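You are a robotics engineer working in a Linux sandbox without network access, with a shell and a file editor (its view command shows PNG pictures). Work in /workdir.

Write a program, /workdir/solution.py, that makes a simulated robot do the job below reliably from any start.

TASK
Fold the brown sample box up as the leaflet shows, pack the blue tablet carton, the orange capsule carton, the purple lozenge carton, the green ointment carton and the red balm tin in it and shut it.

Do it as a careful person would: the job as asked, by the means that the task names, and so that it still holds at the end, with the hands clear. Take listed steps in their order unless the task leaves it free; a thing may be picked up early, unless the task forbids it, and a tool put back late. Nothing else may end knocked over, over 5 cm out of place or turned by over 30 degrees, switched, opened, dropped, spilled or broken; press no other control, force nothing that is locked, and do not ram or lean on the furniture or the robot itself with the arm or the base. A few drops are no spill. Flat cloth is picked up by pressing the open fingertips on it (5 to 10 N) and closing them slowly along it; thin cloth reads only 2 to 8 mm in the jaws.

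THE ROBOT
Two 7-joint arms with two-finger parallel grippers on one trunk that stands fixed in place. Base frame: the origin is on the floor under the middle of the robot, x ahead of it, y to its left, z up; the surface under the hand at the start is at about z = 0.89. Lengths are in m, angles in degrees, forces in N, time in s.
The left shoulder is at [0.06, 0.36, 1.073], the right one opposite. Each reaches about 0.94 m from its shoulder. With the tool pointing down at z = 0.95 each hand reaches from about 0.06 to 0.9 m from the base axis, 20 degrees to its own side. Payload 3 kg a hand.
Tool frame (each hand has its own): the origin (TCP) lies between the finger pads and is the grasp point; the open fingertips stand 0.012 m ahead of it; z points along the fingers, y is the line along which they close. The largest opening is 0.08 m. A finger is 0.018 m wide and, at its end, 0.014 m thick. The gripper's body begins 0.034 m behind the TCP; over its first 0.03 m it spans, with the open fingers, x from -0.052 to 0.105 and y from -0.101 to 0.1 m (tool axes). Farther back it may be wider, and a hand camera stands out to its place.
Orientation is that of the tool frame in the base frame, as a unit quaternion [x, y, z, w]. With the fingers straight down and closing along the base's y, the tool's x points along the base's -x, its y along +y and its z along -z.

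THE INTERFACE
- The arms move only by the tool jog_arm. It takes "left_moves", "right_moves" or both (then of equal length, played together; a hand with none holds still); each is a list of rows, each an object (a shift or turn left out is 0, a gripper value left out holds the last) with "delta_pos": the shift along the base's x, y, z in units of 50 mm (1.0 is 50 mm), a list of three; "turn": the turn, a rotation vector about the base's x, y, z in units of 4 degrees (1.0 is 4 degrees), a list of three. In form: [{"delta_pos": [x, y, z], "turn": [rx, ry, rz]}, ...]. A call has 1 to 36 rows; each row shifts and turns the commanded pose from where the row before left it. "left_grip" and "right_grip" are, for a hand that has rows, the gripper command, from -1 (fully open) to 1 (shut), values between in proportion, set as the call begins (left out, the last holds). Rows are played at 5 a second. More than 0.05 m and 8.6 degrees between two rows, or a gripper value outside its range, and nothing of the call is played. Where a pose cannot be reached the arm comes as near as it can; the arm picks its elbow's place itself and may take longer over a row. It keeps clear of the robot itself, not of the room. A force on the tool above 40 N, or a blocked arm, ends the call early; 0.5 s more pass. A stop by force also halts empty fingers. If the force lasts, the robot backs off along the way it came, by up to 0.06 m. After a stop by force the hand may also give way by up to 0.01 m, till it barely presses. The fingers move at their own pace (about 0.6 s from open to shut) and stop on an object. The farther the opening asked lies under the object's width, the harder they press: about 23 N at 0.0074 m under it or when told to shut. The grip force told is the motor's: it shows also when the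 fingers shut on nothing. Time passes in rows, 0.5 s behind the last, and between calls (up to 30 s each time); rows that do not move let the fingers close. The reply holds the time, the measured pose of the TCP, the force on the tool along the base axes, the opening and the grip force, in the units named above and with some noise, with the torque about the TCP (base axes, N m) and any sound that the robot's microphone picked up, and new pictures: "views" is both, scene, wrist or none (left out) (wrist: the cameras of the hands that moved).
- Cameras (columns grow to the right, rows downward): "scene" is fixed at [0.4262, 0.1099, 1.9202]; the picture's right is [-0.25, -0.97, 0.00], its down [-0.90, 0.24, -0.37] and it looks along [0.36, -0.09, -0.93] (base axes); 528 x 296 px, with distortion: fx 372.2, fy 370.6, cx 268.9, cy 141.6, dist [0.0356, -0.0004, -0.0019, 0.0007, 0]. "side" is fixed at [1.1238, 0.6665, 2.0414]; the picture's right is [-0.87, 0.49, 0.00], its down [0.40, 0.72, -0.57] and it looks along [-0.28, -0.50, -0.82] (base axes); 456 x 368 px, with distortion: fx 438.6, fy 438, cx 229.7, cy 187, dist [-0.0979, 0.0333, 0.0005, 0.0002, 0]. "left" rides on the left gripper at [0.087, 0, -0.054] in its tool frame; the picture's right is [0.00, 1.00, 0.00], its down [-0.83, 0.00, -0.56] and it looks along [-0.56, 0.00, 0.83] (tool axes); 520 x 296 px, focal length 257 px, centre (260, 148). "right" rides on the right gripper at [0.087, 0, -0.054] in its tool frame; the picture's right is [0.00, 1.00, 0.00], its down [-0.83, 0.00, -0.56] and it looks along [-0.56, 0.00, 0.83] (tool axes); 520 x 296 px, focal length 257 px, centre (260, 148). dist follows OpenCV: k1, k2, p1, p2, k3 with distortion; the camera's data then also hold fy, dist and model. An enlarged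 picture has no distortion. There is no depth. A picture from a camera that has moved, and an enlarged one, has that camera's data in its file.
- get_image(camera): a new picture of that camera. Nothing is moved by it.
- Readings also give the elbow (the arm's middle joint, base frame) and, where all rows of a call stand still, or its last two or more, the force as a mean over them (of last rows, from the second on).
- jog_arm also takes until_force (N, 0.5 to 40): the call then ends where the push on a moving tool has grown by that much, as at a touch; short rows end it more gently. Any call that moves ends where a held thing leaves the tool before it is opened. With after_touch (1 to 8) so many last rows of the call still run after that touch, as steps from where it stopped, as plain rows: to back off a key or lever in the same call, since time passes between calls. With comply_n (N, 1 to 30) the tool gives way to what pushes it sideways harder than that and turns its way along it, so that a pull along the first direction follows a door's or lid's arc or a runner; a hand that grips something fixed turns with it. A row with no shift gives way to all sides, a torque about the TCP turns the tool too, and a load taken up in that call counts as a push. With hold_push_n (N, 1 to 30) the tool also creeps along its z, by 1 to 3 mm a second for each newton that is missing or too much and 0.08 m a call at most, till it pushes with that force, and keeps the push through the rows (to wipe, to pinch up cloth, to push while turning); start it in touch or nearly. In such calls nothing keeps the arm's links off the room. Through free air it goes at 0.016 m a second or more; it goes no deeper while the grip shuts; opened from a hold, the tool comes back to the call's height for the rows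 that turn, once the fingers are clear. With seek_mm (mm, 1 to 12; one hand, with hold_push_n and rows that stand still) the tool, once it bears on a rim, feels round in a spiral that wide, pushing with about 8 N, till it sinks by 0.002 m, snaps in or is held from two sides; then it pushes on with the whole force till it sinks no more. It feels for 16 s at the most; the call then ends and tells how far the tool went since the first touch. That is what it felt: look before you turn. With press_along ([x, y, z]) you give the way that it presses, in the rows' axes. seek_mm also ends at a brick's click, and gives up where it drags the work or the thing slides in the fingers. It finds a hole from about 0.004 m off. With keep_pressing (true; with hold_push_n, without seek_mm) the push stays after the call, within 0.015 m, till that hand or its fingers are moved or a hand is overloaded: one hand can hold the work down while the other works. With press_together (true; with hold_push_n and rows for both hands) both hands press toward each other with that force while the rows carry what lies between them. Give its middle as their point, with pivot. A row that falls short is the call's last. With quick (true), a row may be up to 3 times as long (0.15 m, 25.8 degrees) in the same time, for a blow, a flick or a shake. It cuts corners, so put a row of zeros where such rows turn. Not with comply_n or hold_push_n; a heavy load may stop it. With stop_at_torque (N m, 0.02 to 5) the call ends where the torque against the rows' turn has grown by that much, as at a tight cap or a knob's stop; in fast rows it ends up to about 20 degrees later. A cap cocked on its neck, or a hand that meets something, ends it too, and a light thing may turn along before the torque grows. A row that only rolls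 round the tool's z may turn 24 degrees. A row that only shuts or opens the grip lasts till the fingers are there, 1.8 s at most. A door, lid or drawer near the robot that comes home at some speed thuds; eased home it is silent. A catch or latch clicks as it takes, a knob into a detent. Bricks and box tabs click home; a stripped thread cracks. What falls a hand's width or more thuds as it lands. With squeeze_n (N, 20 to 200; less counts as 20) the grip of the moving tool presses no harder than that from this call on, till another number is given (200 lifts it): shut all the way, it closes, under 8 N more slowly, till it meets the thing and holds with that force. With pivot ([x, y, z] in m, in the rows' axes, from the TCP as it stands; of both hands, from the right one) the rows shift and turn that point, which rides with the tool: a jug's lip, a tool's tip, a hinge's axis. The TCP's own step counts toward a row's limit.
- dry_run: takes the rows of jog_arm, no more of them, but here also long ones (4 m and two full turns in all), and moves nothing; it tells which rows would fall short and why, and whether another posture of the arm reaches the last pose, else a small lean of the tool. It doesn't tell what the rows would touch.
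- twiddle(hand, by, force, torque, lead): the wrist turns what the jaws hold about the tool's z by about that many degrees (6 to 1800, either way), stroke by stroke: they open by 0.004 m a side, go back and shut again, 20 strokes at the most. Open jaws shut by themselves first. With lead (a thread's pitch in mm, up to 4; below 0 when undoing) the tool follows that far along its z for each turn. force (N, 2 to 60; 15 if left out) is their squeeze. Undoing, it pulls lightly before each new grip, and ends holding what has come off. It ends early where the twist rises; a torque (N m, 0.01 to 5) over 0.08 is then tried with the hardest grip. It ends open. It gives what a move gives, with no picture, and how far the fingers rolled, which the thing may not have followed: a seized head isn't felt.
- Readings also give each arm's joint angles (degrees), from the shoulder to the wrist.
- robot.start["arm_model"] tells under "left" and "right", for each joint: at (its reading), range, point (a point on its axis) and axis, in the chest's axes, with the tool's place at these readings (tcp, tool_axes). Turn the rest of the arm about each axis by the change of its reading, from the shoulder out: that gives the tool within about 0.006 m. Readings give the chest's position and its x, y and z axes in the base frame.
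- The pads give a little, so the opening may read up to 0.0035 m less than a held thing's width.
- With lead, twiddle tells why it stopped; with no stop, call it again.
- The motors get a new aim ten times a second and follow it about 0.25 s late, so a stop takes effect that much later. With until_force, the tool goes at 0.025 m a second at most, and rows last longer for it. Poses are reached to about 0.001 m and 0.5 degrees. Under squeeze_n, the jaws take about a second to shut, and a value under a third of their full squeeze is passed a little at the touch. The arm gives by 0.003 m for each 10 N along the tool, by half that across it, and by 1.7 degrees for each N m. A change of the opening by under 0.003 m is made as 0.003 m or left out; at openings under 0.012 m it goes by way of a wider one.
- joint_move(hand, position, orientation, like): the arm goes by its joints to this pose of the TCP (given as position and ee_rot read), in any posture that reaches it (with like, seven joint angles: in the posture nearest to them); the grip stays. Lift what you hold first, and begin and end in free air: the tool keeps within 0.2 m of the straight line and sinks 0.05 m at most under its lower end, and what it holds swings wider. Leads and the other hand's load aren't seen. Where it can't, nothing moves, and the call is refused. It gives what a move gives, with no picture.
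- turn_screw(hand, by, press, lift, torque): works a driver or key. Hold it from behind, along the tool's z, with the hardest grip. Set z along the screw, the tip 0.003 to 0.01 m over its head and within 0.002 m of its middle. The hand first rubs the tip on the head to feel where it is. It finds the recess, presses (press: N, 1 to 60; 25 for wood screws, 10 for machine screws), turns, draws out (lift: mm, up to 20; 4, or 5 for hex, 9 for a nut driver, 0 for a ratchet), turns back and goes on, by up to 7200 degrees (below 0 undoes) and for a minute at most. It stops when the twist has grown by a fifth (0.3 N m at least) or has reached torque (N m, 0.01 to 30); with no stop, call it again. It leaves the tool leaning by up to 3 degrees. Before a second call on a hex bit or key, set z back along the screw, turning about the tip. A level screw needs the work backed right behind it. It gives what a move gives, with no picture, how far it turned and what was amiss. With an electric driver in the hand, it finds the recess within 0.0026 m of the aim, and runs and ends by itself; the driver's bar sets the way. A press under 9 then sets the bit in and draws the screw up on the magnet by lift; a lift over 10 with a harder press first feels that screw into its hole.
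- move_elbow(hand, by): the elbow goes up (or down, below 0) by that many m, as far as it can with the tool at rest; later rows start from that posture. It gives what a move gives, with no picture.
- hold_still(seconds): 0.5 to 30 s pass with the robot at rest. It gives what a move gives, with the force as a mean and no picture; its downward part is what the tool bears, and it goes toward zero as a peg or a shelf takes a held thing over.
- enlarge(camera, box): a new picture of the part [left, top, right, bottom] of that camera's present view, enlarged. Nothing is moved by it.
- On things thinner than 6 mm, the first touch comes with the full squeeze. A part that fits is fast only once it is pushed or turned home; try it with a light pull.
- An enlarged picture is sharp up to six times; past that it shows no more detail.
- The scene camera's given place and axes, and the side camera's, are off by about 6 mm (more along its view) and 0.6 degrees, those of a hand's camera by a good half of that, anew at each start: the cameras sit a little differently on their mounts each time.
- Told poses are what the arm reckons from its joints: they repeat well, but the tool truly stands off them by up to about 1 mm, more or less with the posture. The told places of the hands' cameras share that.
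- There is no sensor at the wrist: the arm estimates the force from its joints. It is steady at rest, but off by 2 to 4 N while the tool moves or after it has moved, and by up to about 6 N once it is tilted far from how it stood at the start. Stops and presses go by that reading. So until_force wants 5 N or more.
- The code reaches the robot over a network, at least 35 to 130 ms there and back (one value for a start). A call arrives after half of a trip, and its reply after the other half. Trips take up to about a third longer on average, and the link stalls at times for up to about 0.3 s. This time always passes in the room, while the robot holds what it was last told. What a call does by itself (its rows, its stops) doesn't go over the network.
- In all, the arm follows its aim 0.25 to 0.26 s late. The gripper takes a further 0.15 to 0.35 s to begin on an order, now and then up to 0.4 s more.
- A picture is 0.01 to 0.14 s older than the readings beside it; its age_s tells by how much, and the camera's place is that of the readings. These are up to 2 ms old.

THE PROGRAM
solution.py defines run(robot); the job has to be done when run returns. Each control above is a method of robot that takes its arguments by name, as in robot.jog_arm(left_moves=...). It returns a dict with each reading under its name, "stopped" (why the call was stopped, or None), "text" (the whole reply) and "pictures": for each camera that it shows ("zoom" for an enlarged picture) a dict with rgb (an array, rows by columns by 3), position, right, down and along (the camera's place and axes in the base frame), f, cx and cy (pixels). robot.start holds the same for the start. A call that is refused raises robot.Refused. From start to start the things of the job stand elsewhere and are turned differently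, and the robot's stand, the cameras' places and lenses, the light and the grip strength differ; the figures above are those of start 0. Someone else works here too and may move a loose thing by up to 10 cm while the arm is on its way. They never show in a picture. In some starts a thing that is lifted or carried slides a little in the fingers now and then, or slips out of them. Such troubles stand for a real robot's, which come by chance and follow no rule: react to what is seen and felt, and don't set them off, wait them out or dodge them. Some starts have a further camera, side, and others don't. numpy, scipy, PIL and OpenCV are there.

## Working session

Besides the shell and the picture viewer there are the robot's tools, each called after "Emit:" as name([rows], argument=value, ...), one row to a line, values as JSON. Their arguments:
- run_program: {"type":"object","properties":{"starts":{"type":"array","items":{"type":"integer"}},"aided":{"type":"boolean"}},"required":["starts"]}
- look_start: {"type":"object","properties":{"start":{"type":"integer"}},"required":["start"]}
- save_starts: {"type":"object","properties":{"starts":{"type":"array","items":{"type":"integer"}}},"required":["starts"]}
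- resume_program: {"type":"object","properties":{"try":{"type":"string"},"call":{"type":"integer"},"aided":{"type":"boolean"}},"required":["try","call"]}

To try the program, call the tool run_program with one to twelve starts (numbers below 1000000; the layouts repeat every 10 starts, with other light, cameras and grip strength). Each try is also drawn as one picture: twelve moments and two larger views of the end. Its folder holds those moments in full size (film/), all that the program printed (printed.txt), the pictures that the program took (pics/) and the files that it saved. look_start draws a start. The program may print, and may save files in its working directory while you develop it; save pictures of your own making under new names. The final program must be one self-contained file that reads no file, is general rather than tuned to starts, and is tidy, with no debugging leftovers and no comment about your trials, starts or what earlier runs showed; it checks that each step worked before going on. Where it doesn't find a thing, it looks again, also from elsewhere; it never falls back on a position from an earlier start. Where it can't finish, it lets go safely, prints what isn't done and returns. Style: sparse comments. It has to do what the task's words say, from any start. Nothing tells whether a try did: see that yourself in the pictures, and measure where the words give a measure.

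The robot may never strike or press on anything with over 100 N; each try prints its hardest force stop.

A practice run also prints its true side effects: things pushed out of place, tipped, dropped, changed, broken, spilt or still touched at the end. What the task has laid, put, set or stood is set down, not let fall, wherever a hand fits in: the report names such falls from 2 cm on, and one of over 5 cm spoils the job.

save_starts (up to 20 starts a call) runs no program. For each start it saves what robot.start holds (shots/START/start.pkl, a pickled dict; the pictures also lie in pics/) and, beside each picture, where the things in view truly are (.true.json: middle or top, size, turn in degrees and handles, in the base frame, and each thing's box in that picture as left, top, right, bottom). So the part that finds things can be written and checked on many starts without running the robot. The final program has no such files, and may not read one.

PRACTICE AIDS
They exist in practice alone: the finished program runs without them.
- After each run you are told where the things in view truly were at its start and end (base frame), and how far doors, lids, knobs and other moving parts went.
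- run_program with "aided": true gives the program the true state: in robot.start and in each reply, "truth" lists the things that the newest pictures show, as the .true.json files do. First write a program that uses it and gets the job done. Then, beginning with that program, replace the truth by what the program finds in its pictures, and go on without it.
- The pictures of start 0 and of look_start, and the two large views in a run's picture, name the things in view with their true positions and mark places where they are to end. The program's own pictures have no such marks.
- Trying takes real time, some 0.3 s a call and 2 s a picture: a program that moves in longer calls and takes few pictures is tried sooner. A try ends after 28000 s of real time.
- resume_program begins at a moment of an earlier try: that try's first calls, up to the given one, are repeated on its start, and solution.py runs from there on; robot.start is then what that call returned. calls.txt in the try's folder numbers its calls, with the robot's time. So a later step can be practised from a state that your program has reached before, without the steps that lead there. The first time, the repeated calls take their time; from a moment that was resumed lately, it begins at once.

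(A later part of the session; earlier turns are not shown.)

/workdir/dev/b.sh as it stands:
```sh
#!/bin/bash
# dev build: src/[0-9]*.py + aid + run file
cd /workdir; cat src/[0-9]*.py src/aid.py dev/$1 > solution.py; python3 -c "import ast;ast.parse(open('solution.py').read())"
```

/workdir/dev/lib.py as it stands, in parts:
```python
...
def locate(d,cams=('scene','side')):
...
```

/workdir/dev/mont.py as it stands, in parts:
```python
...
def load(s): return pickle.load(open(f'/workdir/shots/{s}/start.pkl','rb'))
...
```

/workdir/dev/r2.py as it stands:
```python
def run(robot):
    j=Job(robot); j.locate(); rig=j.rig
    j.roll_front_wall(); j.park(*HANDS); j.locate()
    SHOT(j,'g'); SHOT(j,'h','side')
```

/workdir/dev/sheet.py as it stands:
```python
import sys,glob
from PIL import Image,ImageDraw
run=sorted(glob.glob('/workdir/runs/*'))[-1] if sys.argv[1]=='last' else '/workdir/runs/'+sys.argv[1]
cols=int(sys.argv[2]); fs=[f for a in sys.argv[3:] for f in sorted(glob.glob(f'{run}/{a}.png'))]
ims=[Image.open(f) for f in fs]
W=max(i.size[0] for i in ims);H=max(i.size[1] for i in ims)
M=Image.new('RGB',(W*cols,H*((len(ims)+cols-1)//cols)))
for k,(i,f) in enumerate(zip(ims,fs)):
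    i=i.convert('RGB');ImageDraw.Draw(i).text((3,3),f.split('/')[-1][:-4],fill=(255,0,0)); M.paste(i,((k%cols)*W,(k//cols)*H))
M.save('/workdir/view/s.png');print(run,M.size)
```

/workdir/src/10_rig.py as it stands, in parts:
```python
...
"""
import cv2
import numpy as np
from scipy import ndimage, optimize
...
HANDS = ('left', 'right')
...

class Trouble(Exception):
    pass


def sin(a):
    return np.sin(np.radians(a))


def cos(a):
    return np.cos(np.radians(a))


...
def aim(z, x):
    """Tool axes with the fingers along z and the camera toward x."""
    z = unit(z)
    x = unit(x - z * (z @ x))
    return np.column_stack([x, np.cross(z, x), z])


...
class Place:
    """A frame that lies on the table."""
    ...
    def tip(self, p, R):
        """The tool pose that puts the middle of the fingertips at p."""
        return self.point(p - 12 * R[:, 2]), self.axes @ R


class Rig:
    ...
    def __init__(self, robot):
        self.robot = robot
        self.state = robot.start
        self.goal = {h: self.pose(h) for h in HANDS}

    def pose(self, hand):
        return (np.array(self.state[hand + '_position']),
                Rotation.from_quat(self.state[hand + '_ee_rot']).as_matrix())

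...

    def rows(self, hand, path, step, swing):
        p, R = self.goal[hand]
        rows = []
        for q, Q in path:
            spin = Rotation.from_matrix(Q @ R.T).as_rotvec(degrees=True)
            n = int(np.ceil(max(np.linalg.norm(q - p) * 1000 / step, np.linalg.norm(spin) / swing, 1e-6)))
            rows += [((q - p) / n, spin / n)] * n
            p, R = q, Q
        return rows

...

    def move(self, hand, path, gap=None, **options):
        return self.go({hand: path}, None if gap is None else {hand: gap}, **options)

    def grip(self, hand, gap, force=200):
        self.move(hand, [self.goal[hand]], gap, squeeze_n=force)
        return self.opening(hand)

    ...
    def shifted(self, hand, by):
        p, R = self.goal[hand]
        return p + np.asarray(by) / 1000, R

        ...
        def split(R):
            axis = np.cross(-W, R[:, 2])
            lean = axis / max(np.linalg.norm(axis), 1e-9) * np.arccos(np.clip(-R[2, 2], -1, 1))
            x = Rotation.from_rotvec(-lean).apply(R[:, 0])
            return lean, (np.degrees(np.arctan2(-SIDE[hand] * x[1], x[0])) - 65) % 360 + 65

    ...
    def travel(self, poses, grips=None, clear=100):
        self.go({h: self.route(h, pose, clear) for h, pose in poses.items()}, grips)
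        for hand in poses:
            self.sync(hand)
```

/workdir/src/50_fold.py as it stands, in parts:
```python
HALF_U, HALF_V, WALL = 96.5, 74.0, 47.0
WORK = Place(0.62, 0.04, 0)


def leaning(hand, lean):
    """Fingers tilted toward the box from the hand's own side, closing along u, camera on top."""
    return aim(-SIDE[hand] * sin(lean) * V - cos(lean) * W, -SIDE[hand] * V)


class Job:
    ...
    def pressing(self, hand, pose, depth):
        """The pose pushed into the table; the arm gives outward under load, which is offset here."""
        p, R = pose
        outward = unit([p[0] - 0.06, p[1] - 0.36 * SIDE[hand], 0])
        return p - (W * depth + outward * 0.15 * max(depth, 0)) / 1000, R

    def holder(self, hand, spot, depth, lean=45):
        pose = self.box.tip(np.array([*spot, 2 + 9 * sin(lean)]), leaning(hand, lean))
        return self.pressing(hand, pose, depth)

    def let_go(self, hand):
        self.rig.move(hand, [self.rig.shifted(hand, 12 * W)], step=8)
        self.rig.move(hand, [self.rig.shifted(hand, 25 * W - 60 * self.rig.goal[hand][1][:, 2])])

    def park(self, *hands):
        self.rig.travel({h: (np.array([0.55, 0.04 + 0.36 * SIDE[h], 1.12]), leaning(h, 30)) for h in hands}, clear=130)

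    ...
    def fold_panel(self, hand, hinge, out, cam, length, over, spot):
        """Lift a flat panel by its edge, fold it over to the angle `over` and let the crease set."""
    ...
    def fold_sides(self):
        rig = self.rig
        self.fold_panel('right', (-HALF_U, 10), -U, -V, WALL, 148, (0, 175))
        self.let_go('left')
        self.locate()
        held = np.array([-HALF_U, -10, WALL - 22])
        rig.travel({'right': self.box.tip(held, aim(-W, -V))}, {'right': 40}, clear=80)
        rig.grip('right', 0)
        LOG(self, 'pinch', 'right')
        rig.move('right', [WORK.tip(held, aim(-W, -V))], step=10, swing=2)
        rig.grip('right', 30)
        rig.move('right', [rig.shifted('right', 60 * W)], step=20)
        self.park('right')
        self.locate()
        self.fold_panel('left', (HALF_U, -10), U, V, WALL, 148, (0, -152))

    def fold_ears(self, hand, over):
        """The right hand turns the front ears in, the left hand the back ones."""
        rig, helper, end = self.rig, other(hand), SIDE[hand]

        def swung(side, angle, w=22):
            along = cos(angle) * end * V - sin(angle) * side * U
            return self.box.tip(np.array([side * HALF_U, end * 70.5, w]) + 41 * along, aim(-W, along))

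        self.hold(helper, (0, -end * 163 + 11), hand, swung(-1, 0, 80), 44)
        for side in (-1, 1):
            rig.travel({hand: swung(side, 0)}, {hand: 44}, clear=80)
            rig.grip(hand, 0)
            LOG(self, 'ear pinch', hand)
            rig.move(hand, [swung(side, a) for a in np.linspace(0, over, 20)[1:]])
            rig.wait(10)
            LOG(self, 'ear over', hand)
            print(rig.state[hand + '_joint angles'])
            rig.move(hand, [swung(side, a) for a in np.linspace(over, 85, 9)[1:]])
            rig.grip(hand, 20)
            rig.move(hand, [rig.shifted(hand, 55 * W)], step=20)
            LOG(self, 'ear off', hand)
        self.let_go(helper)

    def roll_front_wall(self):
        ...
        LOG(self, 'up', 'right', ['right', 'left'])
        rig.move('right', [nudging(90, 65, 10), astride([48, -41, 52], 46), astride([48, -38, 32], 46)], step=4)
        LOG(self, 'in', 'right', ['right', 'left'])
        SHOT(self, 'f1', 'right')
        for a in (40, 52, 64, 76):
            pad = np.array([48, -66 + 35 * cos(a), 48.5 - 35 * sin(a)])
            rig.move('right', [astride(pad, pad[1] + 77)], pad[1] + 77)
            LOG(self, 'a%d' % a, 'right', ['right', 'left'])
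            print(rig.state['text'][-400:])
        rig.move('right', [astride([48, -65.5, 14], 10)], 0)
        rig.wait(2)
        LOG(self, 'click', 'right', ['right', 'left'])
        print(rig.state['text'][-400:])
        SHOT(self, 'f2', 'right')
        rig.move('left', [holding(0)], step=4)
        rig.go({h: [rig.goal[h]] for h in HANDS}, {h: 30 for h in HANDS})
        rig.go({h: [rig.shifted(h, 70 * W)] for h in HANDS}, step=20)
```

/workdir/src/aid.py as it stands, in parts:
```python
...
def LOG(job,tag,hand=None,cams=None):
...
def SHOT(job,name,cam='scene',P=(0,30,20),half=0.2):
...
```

```bash
cd /workdir && python3 - <<'E'
s=open('src/10_rig.py').read()
i=s.index('    def rows(self'); j=s.index('    def move(self')
s=s[:i]+'''    def steps(self, hand, path, step, swing):
        p, R = self.goal[hand]
        poses = []
        for q, Q in path:
            spin = Rotation.from_matrix(Q @ R.T).as_rotvec()
            n = int(np.ceil(max(np.linalg.norm(q - p) * 1000 / step, np.degrees(np.linalg.norm(spin)) / swing, 1e-6)))
            poses += [(p + (q - p) * f, Rotation.from_rotvec(spin * f).as_matrix() @ R)
                      for f in np.arange(1, n + 1) / n]
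            p, R = q, Q
        return poses

    def rows(self, hand, poses):
        return [{'delta_pos': ((q - p) / 0.05).tolist(),
                 'turn': (Rotation.from_matrix(Q @ R.T).as_rotvec(degrees=True) / 4).tolist()}
                for (p, R), (q, Q) in zip([self.goal[hand]] + poses, poses)]

    def go(self, paths, grips=None, step=40, swing=8, holding=False, **options):
        """Play the paths together. Openings and steps are in mm. Tells whether a touch ended it."""
        for h, gap in (grips or {}).items():
            options[h + '_grip'] = float(np.clip(1 - gap / 40, -1, 1))
        todo = {h: self.steps(h, path, step, swing) for h, path in paths.items()}
        while any(todo.values()):
            count = min(36, max(map(len, todo.values())))
            part = {h: (poses + paths[h][-1:] * count)[:count] for h, poses in todo.items()}
            self.state = self.robot.jog_arm(**{h + '_moves': self.rows(h, p) for h, p in part.items()}, **options)
            stopped = self.state['stopped']
            if not stopped:
                self.goal.update({h: p[-1] for h, p in part.items()})
                todo = {h: poses[count:] for h, poses in todo.items()}
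                continue
            self.goal.update({h: self.pose(h) for h in paths})
            if 'as was asked' in stopped:
                return True
            if 'left the tool' not in stopped:
                raise Trouble(stopped)
            if holding:
                raise Slipped(stopped)
            row = re.search(r'row (\\d+)', stopped)
            done = int(row.group(1)) - 1 if row else count - 1
            todo = {h: self.steps(h, poses[done:] or paths[h][-1:], step, swing) for h, poses in todo.items()}
        return False

'''+s[j:]
s=s.replace('import cv2\n','import re\n\nimport cv2\n').replace('''class Trouble(Exception):
    pass
''','''class Trouble(Exception):
    pass


class Slipped(Trouble):
    pass
''')
open('src/10_rig.py','w').write(s)
s=open('src/50_fold.py').read()
s=s.replace("            print(rig.state['text'][-400:])\n","").replace("        print(rig.state['text'][-400:])\n","        print(rig.state['text'][:400])\n")
open('src/50_fold.py','w').write(s)
E
dev/b.sh r2.py; head -12 runs/026_start4/printed.txt
```

```text
BOX [0.6171 0.038 ] 0.5 tilt 0 NFe=85.1
  pinch t=246 | L [-97  21  27] e[0 0 0] F[-1  0  1] o2.7 g45 | R [ -77 -200    8] e[0 0 0] F[ 1 -2  1] o0.0 g35 | Ns=90.1 NFe=85.1 NBe=84.6 FBe=85.3 
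  pitched t=247 | R [ -77 -200    8] e[0 0 0] F[ 1 -2  1] o0.0 g35 | L [-97  25  35] e[0 0 0] F[-1 -2  2] o2.7 g45 | Ns=89.6 NFe=85.1 NBe=84.6 FBe=85.3 back=8.3 
  down t=252 | R [ -78 -159   25] e[-1 -1  0] F[ 2 -2 -1] o0.0 g35 | L [-96  20  27] e[ 1 -1  8] F[-3  0 17] o2.7 g45 | Ns=89.4 NFe=85.1 FFe=84.8 NBe=84.6 front=17.8 top=8.2 inner=7.1 
  over t=260 | R [-78 -32  50] e[-1  1  2] F[ 2 -1  6] o0.0 g34 | L [-96  20  27] e[ 2 -1  8] F[-2  1 17] o2.7 g44 | Ns=89.6 NFe=90.0 FFe=94.9 NBe=84.6 front=90.5 top=83.5 inner=20.0 
  off t=269 | R [ -78 -133   81] e[-1 -1  1] F[ 1 -2  2] o0.0 g35 | L [-96  20  27] e[ 2 -1  8] F[-2  1 18] o2.7 g46 | Ns=89.6 NFe=86.9 FFe=85.5 NBe=84.6 front=50.4 top=50.4 inner=7.5 
  near t=274 | R [  47 -154   82] e[0 0 0] F[0 0 1] o45.6 g0 | L [-96  20  27] e[ 2 -1  8] F[-3  1 18] o2.7 g45 | Ns=89.6 NFe=86.9 FFe=85.4 NBe=84.6 front=50.3 top=50.4 inner=7.5 
  up t=279 | R [ 48 -74  74] e[ 0  0 -1] F[ 0 -1  1] o45.5 g0 | L [-96  20  27] e[2 0 8] F[-2  1 16] o2.7 g45 | Ns=89.6 Fs=81.8 NFe=89.1 FFe=90.0 NBe=84.6 front=82.5 top=61.3 inner=9.1 
  in t=282 | R [ 49 -61  34] e[1 0 2] F[1 0 4] o45.6 g0 | L [-96  20  27] e[2 0 8] F[-2  1 17] o2.7 g45 | Ns=89.9 Fs=90.4 NFe=90.0 FFe=93.3 NBe=84.6 front=90.5 top=96.8 inner=19.9 
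  a40 t=284 | R [ 49 -58  28] e[1 1 2] F[0 0 6] o38.5 g4 | L [-96  20  27] e[2 0 8] F[ 0  0 17] o2.7 g45 | Ns=90.0 Fs=90.4 NFe=90.0 FFe=91.8 NBe=84.6 front=90.5 top=98.1 inner=26.2 
 0.0]
right_contact_force: [0.1, -0.2, 5.7]
```

Emit:
resume_program(try="024_start4", call=135, aided=true)

```text
start 4: the program ran to its end; ended at 307 s after 60 calls; force stops 0; side effects: none; picture: runs/027_start4/film.png
truly, at the start (base frame, m): brown sample box middle [0.714, -0.027, 0.891], turned 11.0 degrees; blue tablet carton middle [0.614, -0.345, 0.903], turned -86.0 degrees; brown sample box inside top [0.714, -0.025, 0.893], turned 11.0 degrees; orange capsule carton middle [0.689, -0.34, 0.903], turned -86.0 degrees; purple lozenge carton middle [0.937, 0.291, 0.903], turned -156.0 degrees; green ointment carton middle [0.971, 0.213, 0.904], turned -156.0 degrees; red balm tin middle [0.764, -0.335, 0.903], turned -86.0 degrees; brown sample box left lid wing middle [0.57, 0.143, 0.891], turned to 0.0 degrees (shut 90.0, open 0.0); steel sample tray middle [0.689, -0.34, 0.896], turned -86.0 degrees; brown sample box left back ear middle [0.578, 0.047, 0.891], turned to 0.0 degrees (shut 90.0, open 0.0); brown sample box left front ear middle [0.614, -0.147, 0.891], turned to -0.0 degrees (shut 90.0, open 0.0); brown sample box lid middle [0.679, 0.16, 0.891], turned to -0.0 degrees (shut 90.0, open 0.0); brown sample box lid flap middle [0.662, 0.247, 0.891], turned to 0.0 degrees (shut 90.0, open 0.0); brown sample box inner wall middle [0.742, -0.175, 0.891], turned to -0.0 degrees (shut 90.0, open 0.0); brown sample box wall top middle [0.737, -0.149, 0.891], turned to -0.0 degrees (shut 90.0, open 0.0); brown sample box back wall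 middle [0.696, 0.07, 0.891], turned to -0.0 degrees (shut 90.0, open 0.0)
truly, at the end (base frame, m): brown sample box middle [0.618, 0.037, 0.892], turned 1.0 degrees; blue tablet carton middle [0.614, -0.345, 0.903], turned -86.0 degrees; brown sample box inside top [0.618, 0.038, 0.893], turned 1.0 degrees; orange capsule carton middle [0.689, -0.34, 0.903], turned -86.0 degrees; purple lozenge carton middle [0.937, 0.291, 0.903], turned -156.0 degrees; green ointment carton middle [0.971, 0.213, 0.904], turned -156.0 degrees; red balm tin middle [0.764, -0.335, 0.903], turned -86.0 degrees; brown sample box lid flap middle [0.616, 0.315, 0.892], turned to 0.2 degrees (shut 90.0, open 0.0); steel sample tray middle [0.689, -0.34, 0.896], turned -86.0 degrees; brown sample box left lid wing middle [0.507, 0.229, 0.892], turned to 0.2 degrees (shut 90.0, open 0.0); brown sample box lid middle [0.617, 0.227, 0.891], turned to 0.2 degrees (shut 90.0, open 0.0); brown sample box right lid wing middle [0.726, 0.231, 0.892], turned to 0.2 degrees (shut 90.0, open 0.0); brown sample box wall top middle [0.619, -0.034, 0.939], turned to 76.2 degrees (shut 90.0, open 0.0); brown sample box left front ear middle [0.551, -0.035, 0.916], turned to 89.6 degrees (shut 90.0, open 0.0); brown sample box front wall middle [0.619, -0.038, 0.915], turned to 89.6 degrees (shut 90.0, open 0.0); brown sample box left back ear middle [0.547, 0.109, 0.916], turned to 84.5 degrees (shut 90.0, open 0.0)
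truly, parts that move: brown sample box left lid wing turns from 90 (shut) to 0 (open) degrees: 0 at the start, 0 to 0.3 on the way, 0.2 at the end; brown sample box left back ear turns from 90 (shut) to 0 (open) degrees: 0 at the start, 0 to 84.6 on the way, 84.5 at the end; brown sample box left front ear turns from 90 (shut) to 0 (open) degrees: -0 at the start, -0 to 90 on the way, 89.6 at the end; brown sample box lid turns from 90 (shut) to 0 (open) degrees: -0 at the start, -0 to 0.2 on the way, 0.2 at the end; brown sample box lid flap turns from 90 (shut) to 0 (open) degrees: 0 at the start, 0 to 0.2 on the way, 0.2 at the end; brown sample box inner wall turns from 90 (shut) to 0 (open) degrees: -0 at the start, -0 to 108.9 on the way, 102.6 at the end; brown sample box wall top turns from 90 (shut) to 0 (open) degrees: -0 at the start, -0.2 to 98.2 on the way, 76.2 at the end; brown sample box back wall turns from 90 (shut) to 0 (open) degrees: -0 at the start, -0.8 to 8 on the way, -0.3 at the end
159   25] e[-1  0  0] F[ 2 -2 -1] o0.0 g35 | L [-96  20  27] e[ 1 -1  8] F[-3 -1 16] o2.7 g45 | Ns=89.9 NFe=85.1 FFe=84.8 NBe=84.6 front=18.1 top=8.1 inner=6.9 
  over t=260 | R [-77 -32  49] e[0 0 2] F[ 2 -1  6] o0.0 g35 | L [-96  20  27] e[ 1 -1  8] F[-3  0 17] o2.7 g45 | Ns=89.9 NFe=89.9 FFe=94.5 NBe=84.6 front=90.4 top=83.1 inner=21.1 
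  off t=269 | R [ -77 -132   80] e[0 0 0] F[ 2 -1  3] o0.0 g34 | L [-96  20  27] e[ 1 -1  8] F[-3  0 16] o2.7 g46 | Ns=89.9 NFe=87.1 FFe=85.5 NBe=84.6 front=50.1 top=50.1 inner=8.4 
  near t=275 | R [  47 -154   81] e[0 0 0] F[0 0 1] o45.6 g0 | L [-96  20  27] e[ 1 -1  8] F[-3  0 16] o2.7 g45 | Ns=89.9 NFe=87.1 FFe=85.4 NBe=84.6 front=50.1 top=50.1 inner=8.4 
  up t=280 | R [ 48 -74  74] e[0 1 0] F[-2 -1  1] o45.5 g0 | L [-96  20  27] e[ 1 -1  8] F[-2  0 15] o2.7 g44 | Ns=89.8 Fs=81.7 NFe=89.1 FFe=89.3 NBe=84.6 front=82.1 top=60.9 inner=9.9 
  in t=283 | R [ 49 -60  34] e[1 1 2] F[-1 -1  4] o45.6 g0 | L [-96  20  27] e[ 2 -1  8] F[-1  0 14] o2.7 g45 | Ns=90.0 Fs=90.4 NFe=90.0 FFe=93.1 NBe=84.5 front=90.5 top=96.6 inner=19.3 
  a40 t=285 | R [ 48 -57  28] e[0 1 2] F[-2 -1  7] o38.8 g5 | L [-96  20  27] e[ 2 -1  8] F[-1  0 15] o2.7 g45 | Ns=90.0 Fs=90.4 NFe=90.0 FFe=91.7 NBe=84.5 front=90.5 top=98.1 inner=25.6 
  a52 t=287 | R [ 49 -60  24] e[1 1 3] F[ 0 -2  7] o31.6 g4 | L [-96  20  27] e[ 2 -1  8] F[-1  0 15] o2.7 g45 | Ns=90.0 Fs=90.4 NFe=90.0 FFe=90.5 NBe=84.5 front=90.5 top=98.2 inner=39.4 
  a64 t=289 | R [ 48 -64  17] e[0 0 0] F[0 2 4] o26.7 g1 | L [-96  20  27] e[ 1 -1  8] F[ 0 -2  2] o2.5 g45 | Ns=90.0 Fs=90.4 NFe=89.7 FFe=89.7 NBe=84.5 front=90.2 top=97.5 inner=54.3 
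  a76 t=291 | R [ 49 -67  17] e[1 0 2] F[-1  3  7] o21.3 g17 | L [-96  20  27] e[ 1 -1  8] F[ 1 -2  2] o2.5 g45 | Ns=90.0 Fs=90.1 NFe=89.5 FFe=89.5 NBe=84.5 front=88.7 top=96.2 inner=62.8 
  click t=295 | R [ 49 -72  18] e[ 1 -1  4] F[-1 -1 10] o9.0 g45 | L [-96  20  27] e[ 1 -1  8] F[2 1 0] o2.5 g44 | Ns=89.7 Fs=88.4 NFe=89.6 FFe=89.6 NBe=84.5 front=90.0 top=71.2 inner=108.9 
clock: 295.0
left_position: [0.5206, 0.0614, 0.928]
left_ee_rot: [0.693, 0.699, -0.123, 0.126]
left_contact_force: [1.9, 0.6, 0.0]
left_mean force: [1.75, 0.3, 0.18]
left_ft_torque: [-0.08, 0.07, -0.18]
left_opening: 0.0025
left_grip_force: 44.5
left_joint angles: [28.7, 9.2, 2.3, 132.9, 33.7, 31.3, -86.6]
left_elbow: [0.1739, 0.294, 1.3719]
right_position: [0.6669, -0.0334, 0.9197]
right_ee_rot: 
BOX [0.6184 0.037 ] 0.5 tilt 0 NFe=89.6 NBe=84.5 front=89.6 top=76.2 inner=102.6
```

View /workdir/view/s.png

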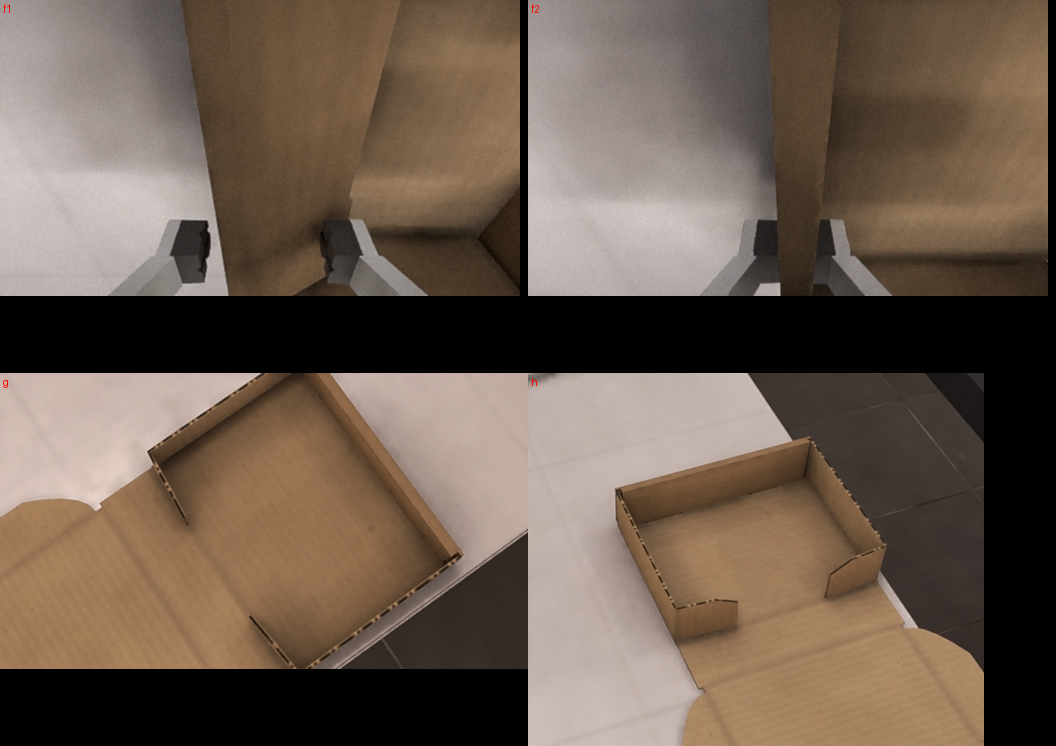

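View /workdir/runs/002_start9/blank_zoom.png

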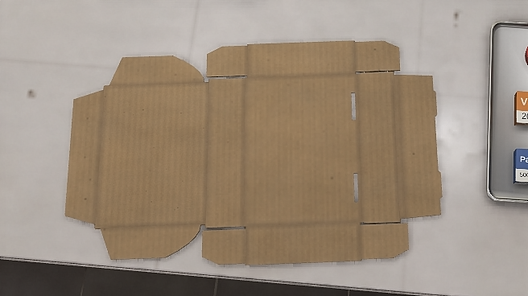

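```bash
cd /workdir && cat dev/kin.py; python3 - <<'E'
import json
t=json.load(open('shots/4/pics/000_scene.true.json'))
t=t if isinstance(t,list) else t.get('things',t)
for x in t: print(x)
E
```

```text
import numpy as np,pickle
from scipy.spatial.transform import Rotation as Rot
M=pickle.load(open('/workdir/shots/0/start.pkl','rb'))['arm_model']; CH=np.array([0,0,1.073])
def fk(h,q):
    m=M[h];R=np.eye(3);t=np.zeros(3);P=[];A=[]
    for i in range(7):
        p=R@m['point'][i]+t;a=R@m['axis'][i];a/=np.linalg.norm(a);P.append(p+CH);A.append(a)
        Q=Rot.from_rotvec(a*np.radians(q[i]-m['at'][i])).as_matrix();R=Q@R;t=Q@(t-p)+p
    return R@m['tcp']+t+CH,R@np.array(m['tool_axes']).T,np.array(P),np.array(A)
def ik(h,p,R,q=None,it=80):
    q=np.array(M[h]['at'] if q is None else q,float);rg=np.array(M[h]['range'])
    for _ in range(it):
        x,X,P,A=fk(h,q);e=np.r_[p-x,0.2*Rot.from_matrix(R@X.T).as_rotvec()]
        if np.linalg.norm(e)<2e-4:break
        J=np.vstack([np.cross(A,x-P).T,0.2*A.T]);dq=J.T@np.linalg.solve(J@J.T+1e-4*np.eye(6),e)
        dq*=min(1,0.2/np.abs(dq).max());q=np.clip(q+np.degrees(dq),rg[:,0],rg[:,1])
    return q,np.linalg.norm(e)
def frame(z,x):
    z=np.array(z,float);z/=np.linalg.norm(z);x=np.array(x,float);x-=z*(x@z);x/=np.linalg.norm(x);return np.column_stack([x,np.cross(z,x),z])
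def chk(h,p,R,q0=None):
    q=np.array(M[h]['at'] if q0 is None else q0,float);x,X,_,_=fk(h,q);w=Rot.from_matrix(R@X.T).as_rotvec()
    for f in np.linspace(0,1,9)[1:]: q,e=ik(h,x+(np.array(p)-x)*f,Rot.from_rotvec(w*f).as_matrix()@X,q)
    P=fk(h,q)[2];return q.round(0),round(e*1000,1),round(np.linalg.norm(P[4]-P[0]),3)
if __name__=='__main__':
    for h,p,x in (('right',[0.745,0.01,0.904],[0,-1,0]),('right',[0.745,-0.02,0.904],[0,-1,0]),('left',[0.745,0.05,0.904],[0,1,0]),('left',[0.745,0.22,0.904],[0,1,0])):
        print(h,p,chk(h,p,frame([0,0,-1],x)))
{'name': 'brown sample box', 'centre': [0.714, -0.027, 0.891], 'size': [0.193, 0.148, 0.003], 'yaw': 11.0, 'tilt': 0, 'foot_top_z': [0.89, 0.893], 'box': [232, 131, 310, 206]}
{'name': 'blue tablet carton', 'centre': [0.614, -0.345, 0.903], 'size': [0.072, 0.042, 0.019], 'yaw': -86.0, 'tilt': 0, 'foot_top_z': [0.894, 0.913], 'box': [359, 126, 386, 148]}
{'name': 'brown sample box inside', 'top': [0.714, -0.025, 0.893], 'size': [0.166, 0.111], 'yaw': 11.0}
{'name': 'orange capsule carton', 'centre': [0.689, -0.34, 0.903], 'size': [0.072, 0.042, 0.019], 'yaw': -86.0, 'tilt': 0, 'foot_top_z': [0.894, 0.913], 'box': [343, 108, 365, 131]}
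{'name': 'purple lozenge carton', 'centre': [0.937, 0.291, 0.903], 'size': [0.066, 0.038, 0.018], 'yaw': -156.0, 'tilt': 0, 'foot_top_z': [0.894, 0.912], 'box': [132, 154, 158, 176]}
{'name': 'green ointment carton', 'centre': [0.971, 0.213, 0.904], 'size': [0.095, 0.027, 0.02], 'yaw': -156.0, 'tilt': 0, 'foot_top_z': [0.894, 0.914], 'box': [147, 131, 177, 155]}
{'name': 'red balm tin', 'centre': [0.764, -0.335, 0.903], 'size': [0.047, 0.047, 0.019], 'yaw': -86.0, 'tilt': 0, 'foot_top_z': [0.894, 0.913], 'box': [333, 95, 348, 110]}
{'name': 'brown sample box left lid wing', 'centre': [0.57, 0.143, 0.891], 'handles': [[0.555, 0.151, 0.891]], 'moves': 'turns', 'axis': [-0.18, 0.98, 0.0], 'pivot': [0.588, 0.144, 0.891], 'now': 0.0, 'shut_open': [90.0, 0.0], 'box': [233, 218, 266, 251]}
{'name': 'steel sample tray', 'centre': [0.689, -0.34, 0.896], 'size': [0.14, 0.24, 0.012], 'yaw': -86.0, 'tilt': 0, 'foot_top_z': [0.89, 0.902], 'box': [316, 83, 397, 159]}
{'name': 'brown sample box left back ear', 'centre': [0.578, 0.047, 0.891], 'handles': [[0.584, 0.068, 0.891]], 'moves': 'turns', 'axis': [0.98, 0.18, 0.0], 'pivot': [0.582, 0.021, 0.891], 'now': 0.0, 'shut_open': [90.0, 0.0], 'box': [266, 207, 288, 227]}
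{'name': 'brown sample box left front ear', 'centre': [0.614, -0.147, 0.891], 'handles': [[0.628, -0.168, 0.891]], 'moves': 'turns', 'axis': [-0.98, -0.18, 0.0], 'pivot': [0.608, -0.118, 0.891], 'now': -0.0, 'shut_open': [90.0, 0.0], 'box': [311, 160, 332, 183]}
{'name': 'brown sample box lid', 'centre': [0.679, 0.16, 0.891], 'moves': 'turns', 'axis': [0.98, 0.18, 0.0], 'pivot': [0.691, 0.092, 0.891], 'now': -0.0, 'shut_open': [90.0, 0.0], 'box': [188, 174, 265, 252]}
{'name': 'brown sample box lid flap', 'centre': [0.662, 0.247, 0.891], 'handles': [[0.66, 0.259, 0.891]], 'moves': 'turns', 'axis': [0.98, 0.18, 0.0], 'pivot': [0.666, 0.228, 0.891], 'now': 0.0, 'shut_open': [90.0, 0.0], 'box': [182, 207, 230, 258]}
{'name': 'brown sample box inner wall', 'centre': [0.742, -0.175, 0.891], 'handles': [[0.745, -0.19, 0.891]], 'moves': 'turns', 'axis': [-0.98, -0.18, 0.0], 'pivot': [0.737, -0.152, 0.891], 'now': -0.0, 'shut_open': [90.0, 0.0], 'box': [279, 112, 330, 159]}
{'name': 'brown sample box wall top', 'centre': [0.737, -0.149, 0.891], 'moves': 'turns', 'axis': [-0.98, -0.18, 0.0], 'pivot': [0.736, -0.146, 0.891], 'now': -0.0, 'shut_open': [90.0, 0.0], 'box': [277, 120, 322, 161]}
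{'name': 'brown sample box back wall', 'centre': [0.696, 0.07, 0.891], 'moves': 'turns', 'axis': [0.98, 0.18, 0.0], 'pivot': [0.7, 0.046, 0.891], 'now': -0.0, 'shut_open': [90.0, 0.0], 'box': [221, 163, 277, 218]}
```

```bash
cd /workdir && python3 - <<'E'
s=open('src/10_rig.py').read()
s=s.replace("self.goal.update({h: self.pose(h) for h in paths})\n            if 'as was","self.goal = {h: self.pose(h) for h in HANDS}\n            if 'as was")
open('src/10_rig.py','w').write(s)
s=open('src/50_fold.py').read()
s=s.replace('''WORK = Place(0.62, 0.04, 0)
''','''WORK = Place(0.62, 0.04, 0)
PACKING = Place(0.625, -0.08, 0)
''')
s=s.replace('''    def holder(self, hand, spot, depth, lean=45):
        pose = self.box.tip(np.array([*spot, 2 + 9 * sin(lean)]), leaning(hand, lean))
        return self.pressing(hand, pose, depth)
''','''    def holder(self, hand, spot, depth):
        u, v, R = spot
        return self.pressing(hand, self.box.tip(np.array([u, v, 2 + 9 * abs(R[2, 0])]), R), depth)
''')
s=s.replace("148, (0, 175))","148, (0, 175, leaning('left', 45)))").replace("148, (0, -152))","148, (0, -152, leaning('right', 45)))").replace("(0, -end * 163 + 11), hand","(0, -end * 163 + 11, leaning(helper, 45)), hand")
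s+='''
    def carry_by_front_wall(self, place):
        rig = self.rig
        held = np.array([0, -70.5, 25]), aim(-W, -U)
        rig.travel({'right': self.box.tip(*held)}, {'right': 36}, clear=80)
        rig.grip('right', 0)
        LOG(self, 'pinch', 'right')
        rig.move('right', [place.tip(*held)], step=12, swing=2)
        rig.grip('right', 30)
        rig.move('right', [rig.shifted('right', 60 * W)], step=20)

    def crease_flap(self):
        self.fold_panel('left', (45, 259), V, U, 40, 100, (-60, 225, aim(U - W, U)))
        self.let_go('right')

    def crease_wing(self, side):
        self.fold_panel('left', (side * 92, 215), side * U, V, 43, 157, (-side * 25, 141, aim(sin(25) * V - cos(25) * W, -V)))
        self.let_go('right')
'''
open('src/50_fold.py','w').write(s)
s=open('src/aid.py').read()
s+='''
class Ears:
    def __init__(s,r): s._r=r; s.start=r.start; s.Refused=r.Refused
    def __getattr__(s,n):
        f=getattr(s._r,n)
        def g(**k):
            o=f(**k)
            for l in o.get('text','').split('\\n'):
                if n not in('get_image','enlarge') and l.strip() and not l.startswith(('left','right','clock','chest','truth')): print('   !',n,l[:200])
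            return o
        return g
_init=Job.__init__
Job.__init__=lambda s,r:_init(s,Ears(r))
'''
open('src/aid.py','w').write(s)
open('dev/r2.py','w').write('''def run(robot):
    j=Job(robot); j.locate(); rig=j.rig
    j.carry_by_front_wall(PACKING); j.park('right'); j.locate()
    j.crease_flap(); SHOT(j,'a',P=(0,120,20)); j.park(*HANDS); j.locate()
    j.crease_wing(-1); SHOT(j,'b','side',P=(0,120,20)); j.locate()
    j.crease_wing(1); SHOT(j,'c','side',P=(0,120,20)); j.park(*HANDS); j.locate()
    SHOT(j,'g',P=(0,120,20)); SHOT(j,'h','side',P=(0,120,20))
''')
E
dev/b.sh r2.py
```

```text
(no output)
```

Emit:
resume_program(try="027_start4", call=187, aided=true)

```text
start 4: the program ran to its end; ended at 489 s after 128 calls; force stops 0; side effects: none; picture: runs/028_start4/film.png
truly, at the start (base frame, m): brown sample box middle [0.714, -0.027, 0.891], turned 11.0 degrees; blue tablet carton middle [0.614, -0.345, 0.903], turned -86.0 degrees; brown sample box inside top [0.714, -0.025, 0.893], turned 11.0 degrees; orange capsule carton middle [0.689, -0.34, 0.903], turned -86.0 degrees; purple lozenge carton middle [0.937, 0.291, 0.903], turned -156.0 degrees; green ointment carton middle [0.971, 0.213, 0.904], turned -156.0 degrees; red balm tin middle [0.764, -0.335, 0.903], turned -86.0 degrees; brown sample box left lid wing middle [0.57, 0.143, 0.891], turned to 0.0 degrees (shut 90.0, open 0.0); steel sample tray middle [0.689, -0.34, 0.896], turned -86.0 degrees; brown sample box left back ear middle [0.578, 0.047, 0.891], turned to 0.0 degrees (shut 90.0, open 0.0); brown sample box left front ear middle [0.614, -0.147, 0.891], turned to -0.0 degrees (shut 90.0, open 0.0); brown sample box lid middle [0.679, 0.16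, 0.891], turned to -0.0 degrees (shut 90.0, open 0.0); brown sample box lid flap middle [0.662, 0.247, 0.891], turned to 0.0 degrees (shut 90.0, open 0.0); brown sample box inner wall middle [0.742, -0.175, 0.891], turned to -0.0 degrees (shut 90.0, open 0.0); brown sample box wall top middle [0.737, -0.149, 0.891], turned to -0.0 degrees (shut 90.0, open 0.0); brown sample box back wall middle [0.696, 0.07, 0.891], turned to -0.0 degrees (shut 90.0, open 0.0)
truly, at the end (base frame, m): brown sample box middle [0.62, -0.083, 0.892], turned 0.0 degrees; blue tablet carton middle [0.614, -0.345, 0.903], turned -86.0 degrees; brown sample box inside top [0.62, -0.081, 0.893], turned 0.0 degrees; orange capsule carton middle [0.689, -0.34, 0.903], turned -86.0 degrees; purple lozenge carton middle [0.937, 0.291, 0.903], turned -156.0 degrees; green ointment carton middle [0.971, 0.213, 0.904], turned -156.0 degrees; red balm tin middle [0.764, -0.335, 0.903], turned -86.0 degrees; brown sample box wall top middle [0.62, -0.154, 0.939], turned to 78.7 degrees (shut 90.0, open 0.0); brown sample box left front ear middle [0.552, -0.154, 0.916], turned to 89.6 degrees (shut 90.0, open 0.0); steel sample tray middle [0.689, -0.34, 0.896], turned -86.0 degrees; brown sample box front wall middle [0.62, -0.157, 0.915], turned to 89.5 degrees (shut 90.0, open 0.0); brown sample box inner wall middle [0.62, -0.15, 0.917], turned to 100.2 degrees (shut 90.0, open 0.0); brown sample box lid flap middle [0.621, 0.188, 0.907], turned to 53.3 degrees (shut 90.0, open 0.0); brown sample box left side middle [0.523, -0.083, 0.915], turned to 88.7 degrees (shut 90.0, open 0.0); brown sample box right side middle [0.717, -0.083, 0.915], turned to 88.7 degrees (shut 90.0, open 0.0);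 brown sample box left lid wing middle [0.53, 0.111, 0.909], turned to 94.2 degrees (shut 90.0, open 0.0)
truly, parts that move: brown sample box left lid wing turns from 90 (shut) to 0 (open) degrees: 0 at the start, 0 to 157.8 on the way, 94.2 at the end; brown sample box left back ear turns from 90 (shut) to 0 (open) degrees: 0 at the start, 0 to 84.6 on the way, 84.4 at the end; brown sample box left front ear turns from 90 (shut) to 0 (open) degrees: -0 at the start, -0 to 90 on the way, 89.6 at the end; brown sample box lid turns from 90 (shut) to 0 (open) degrees: -0 at the start, -0 to 0.2 on the way, 0 at the end; brown sample box lid flap turns from 90 (shut) to 0 (open) degrees: 0 at the start, 0 to 92.2 on the way, 53.3 at the end; brown sample box inner wall turns from 90 (shut) to 0 (open) degrees: -0 at the start, -0 to 108.9 on the way, 100.2 at the end; brown sample box wall top turns from 90 (shut) to 0 (open) degrees: -0 at the start, -0.2 to 98.2 on the way, 78.7 at the end; brown sample box back wall turns from 90 (shut) to 0 (open) degrees: -0 at the start, -0.8 to 8 on the way, -0 at the end
 e[ 1  1 15] F[-1 -2 27] o0.0 g34 | Ns=88.6 Fs=88.6 NBe=84.4 FBe=85.0 flap=53.4 Nw=39.7 
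  open t=413 | L [-97 215   3] e[1 0 0] F[-1  1  1] o79.7 g0 | R [ 25 141   7] e[ 1  1 15] F[ 0 -2 27] o0.0 g34 | Ns=88.6 Fs=88.6 NBe=84.4 FBe=85.0 flap=53.4 Nw=15.8 
  s2 t=417 | L [-55 215  35] e[-1  0 -1] F[-5 -2 -3] o79.9 g1 | R [ 25 141   7] e[ 1  1 15] F[ 0 -2 27] o0.0 g34 | Ns=88.6 Fs=88.6 NBe=84.4 FBe=85.0 flap=53.4 Nw=85.7 
  over t=430 | L [-20 216  18] e[0 1 1] F[-3  0  3] o79.8 g0 | R [ 25 141   6] e[ 1  1 15] F[ 0 -1 27] o0.0 g34 | Ns=88.7 Fs=88.6 NBe=84.4 FBe=84.9 flap=53.4 Nw=157.8 
  off t=433 | L [-70 216  70] e[0 1 0] F[-1  0 -1] o79.7 g0 | R [ 25 141   6] e[ 1  1 15] F[-1 -2 27] o0.0 g34 | Ns=88.7 Fs=88.6 NBe=84.4 FBe=84.9 flap=53.4 Nw=94.3 
BOX [ 0.6207 -0.0821] -0.7 tilt 0 Ns=88.7 Fs=88.6 NBe=84.4 FBe=84.9 top=78.7 flap=53.3 Nw=94.3
  sq t=448 | L [ 97 215   2] e[ 3 -1 13] F[ 5  1 19] o65.2 g15 | R [-25 141   6] e[ 1  1 14] F[-2 -3 23] o0.0 g34 | Ns=88.7 Fs=88.6 NBe=84.4 FBe=84.9 inner=100.2 flap=53.3 Nw=94.3 Fw=1.3 
found [-4.4954  0.      0.    ]
  s1 t=450 | L [ 96 215  11] e[ 3  0 12] F[ 8 -1 16] o61.7 g16 | R [-25 141   6] e[ 1  1 14] F[-3 -4 24] o0.0 g34 | Ns=88.7 Fs=88.6 NBe=84.4 FBe=84.9 inner=100.2 flap=53.3 Nw=94.3 Fw=25.4 
  open t=455 | L [ 97 214   3] e[ 0 -1  0] F[-1  0  3] o79.9 g0 | R [-25 141   6] e[ 1  1 14] F[-3 -3 24] o0.0 g34 | Ns=88.7 Fs=88.6 NBe=84.4 FBe=84.9 inner=100.2 flap=53.3 Nw=94.3 Fw=7.8 
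  s2 t=457 | L [ 81 216  23] e[ 1  1 -1] F[ 6  0 -3] o79.9 g0 | R [-25 141   6] e[ 1  2 14] F[-3 -3 24] o0.0 g34 | Ns=88.7 Fs=88.6 NBe=84.4 FBe=84.9 inner=100.2 flap=53.3 Nw=94.2 Fw=40.0 
  open t=458 | L [ 97 215   3] e[0 0 0] F[-2  0  2] o79.9 g0 | R [-25 141   6] e[ 1  2 14] F[-3 -3 24] o0.0 g34 | Ns=88.7 Fs=88.6 NBe=84.4 FBe=84.9 inner=100.2 flap=53.3 Nw=94.2 Fw=16.2 
  s2 t=462 | L [ 55 215  35] e[ 1  0 -1] F[ 3 -1 -3] o79.9 g0 | R [-25 141   6] e[ 1  2 14] F[-3 -3 24] o0.0 g34 | Ns=88.7 Fs=88.6 NBe=84.4 FBe=84.9 inner=100.2 flap=53.3 Nw=94.2 Fw=86.0 
  over t=476 | L [ 20 214  17] e[ 0 -1  0] F[3 1 3] o79.9 g0 | R [-25 141   6] e[ 1  2 14] F[-2 -2 24] o0.0 g34 | Ns=88.7 Fs=88.7 NBe=84.4 FBe=84.9 inner=100.2 flap=53.3 Nw=94.2 Fw=158.6 
  off t=478 | L [ 70 214  70] e[ 1 -1  0] F[-2  1  0] o79.9 g0 | R [-25 141   6] e[ 1  2 14] F[-2 -2 24] o0.0 g34 | Ns=88.7 Fs=88.7 NBe=84.4 FBe=84.9 inner=100.2 flap=53.3 Nw=94.2 Fw=94.7 
BOX [ 0.6203 -0.083 ] -0.0 tilt 0 Ns=88.7 Fs=88.7 NBe=84.4 front=89.5 top=78.7 inner=100.2 flap=53.3 Nw=94.2
```

```bash
cd /workdir && head -20 runs/028_start4/printed.txt | cut -c1-250; python3 dev/sheet.py last 3 a b c g h; tail -12 runs/028_start4/calls.txt
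```

```text
BOX [0.6184 0.037 ] 0.5 tilt 0 NFe=89.6 NBe=84.5 front=89.6 top=76.2 inner=102.6
  pinch t=312 | R [ -1 -71  26] e[0 0 0] F[0 2 2] o9.1 g45 | L [-63 356 227] e[0 0 0] F[-2 -1  0] o29.5 g0 | Ns=88.7 Fs=88.7 NBe=84.5 FBe=85.0 front=89.7 top=77.3 inner=103.0 
BOX [ 0.6257 -0.0803] 0.3 tilt 0 Ns=88.6 Fs=88.6 NBe=84.5 front=89.5 top=77.3 inner=101.6
  sq t=343 | L [ 45 263   2] e[ 2  3 10] F[-2  9 25] o69.0 g18 | R [-60 225   9] e[ 1  1 12] F[-1 -3 23] o0.0 g34 | Ns=88.6 Fs=88.6 NBe=84.5 FBe=85.0 
found [ 0.     -0.2761  0.    ]
  s1 t=345 | L [ 46 263   9] e[2 4 8] F[-4 14 19] o66.1 g17 | R [-60 225   9] e[ 1  1 12] F[-1 -3 23] o0.0 g34 | Ns=88.6 Fs=88.6 NBe=84.5 FBe=85.0 flap=22.0 
  open t=349 | L [ 45 264   3] e[ 0 -1  0] F[-2  1  3] o79.9 g0 | R [-60 224   9] e[ 1  1 12] F[-2 -4 24] o0.0 g34 | Ns=88.6 Fs=88.6 NBe=84.5 FBe=85.0 flap=5.6 
  s2 t=352 | L [ 45 251  20] e[ 0  3 -2] F[-1  6 -2] o79.9 g0 | R [-60 224   9] e[ 1  1 12] F[-2 -4 24] o0.0 g33 | Ns=88.6 Fs=88.6 NBe=84.5 FBe=85.0 flap=32.6 
  open t=353 | L [ 45 264   3] e[ 0 -1  1] F[-2  0  3] o79.9 g0 | R [-60 224   9] e[ 1  1 12] F[-1 -4 24] o0.0 g34 | Ns=88.6 Fs=88.6 NBe=84.5 FBe=85.0 flap=11.5 
  s2 t=357 | L [ 46 226  33] e[1 1 0] F[1 5 0] o79.9 g0 | R [-60 224   9] e[ 1  0 12] F[-2 -5 25] o0.0 g34 | Ns=88.6 Fs=88.6 NBe=84.5 FBe=85.0 flap=78.9 
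  over t=370 | L [ 45 217  31] e[0 2 0] F[1 4 1] o79.9 g0 | R [-60 224   9] e[ 1  0 12] F[-2 -5 24] o0.0 g34 | Ns=88.6 Fs=88.6 NBe=84.4 FBe=85.0 flap=92.2 
  off t=373 | L [ 45 239  67] e[0 0 0] F[ 0 -1 -2] o79.9 g0 | R [-60 224   9] e[ 1  0 12] F[-2 -4 24] o0.0 g34 | Ns=88.6 Fs=88.6 NBe=84.4 FBe=85.0 flap=53.5 
BOX [ 0.6214 -0.082 ] -0.5 tilt 0 Ns=88.6 Fs=88.6 NBe=84.4 front=89.5 top=78.6 inner=100.4 flap=53.4
  sq t=402 | L [-97 216   1] e[1 0 9] F[-5  4 22] o67.8 g17 | R [ 24 141   7] e[ 1  1 15] F[-2 -3 25] o0.0 g34 | Ns=88.6 Fs=88.6 NBe=84.4 FBe=85.0 flap=53.4 Nw=1.2 
found [3.5003 0.     0.    ]
  s1 t=404 | L [-96 216  10] e[0 0 8] F[-7  4 19] o64.0 g15 | R [ 24 141   7] e[ 1  1 15] F[-3 -3 26] o0.0 g34 | Ns=88.6 Fs=88.6 NBe=84.4 FBe=85.0 flap=53.4 Nw=25.3 
  open t=409 | L [-97 215   3] e[1 0 0] F[-1 -1  2] o79.7 g0 | R [ 24 141   7] e[ 1  1 15] F[-2 -4 27] o0.0 g34 | Ns=88.6 Fs=88.6 NBe=84.4 FBe=85.0 flap=53.4 Nw=8.2 
  s2 t=411 | L [-82 215  23] e[-1  0 -1] F[-5 -1 -2] o79.9 g2 | R [ 25 141   7] e[ 1  1 15] F[-1 -2 27] o0.0 g34 | Ns=88.6 Fs=88.6 NBe=84.4 FBe=85.0 flap=53.4 Nw=39.7 
  open t=413 | L [-97 215   3] e[1 0 0] F[-1  1  1] o79.7 g0 | R [ 25 141   7] e[ 1  1 15] F[ 0 -2 27] o0.0 g34 | Ns=88.6 Fs=88.6 NBe=84.4 FBe=85.0 flap=53.4 Nw=15.8 
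  s2 t=417 | L [-55 215  35] e[-1  0 -1] F[-5 -2 -3] o79.9 g1 | R [ 25 141   7] e[ 1  1 15] F[ 0 -2 27] o0.0 g34 | Ns=88.6 Fs=88.6 NBe=84.4 FBe=85.0 flap=53.4 Nw=85.7 
/workdir/runs/028_start4 (1584, 746)
304 480.7 s jog_arm
305 480.8 s get_image
306 480.9 s enlarge
307 487.8 s jog_arm
308 487.9 s get_image
309 488.0 s get_image
310 488.1 s get_image
311 488.2 s get_image
312 488.3 s get_image
313 488.4 s enlarge
314 488.6 s get_image
315 488.7 s enlarge
```

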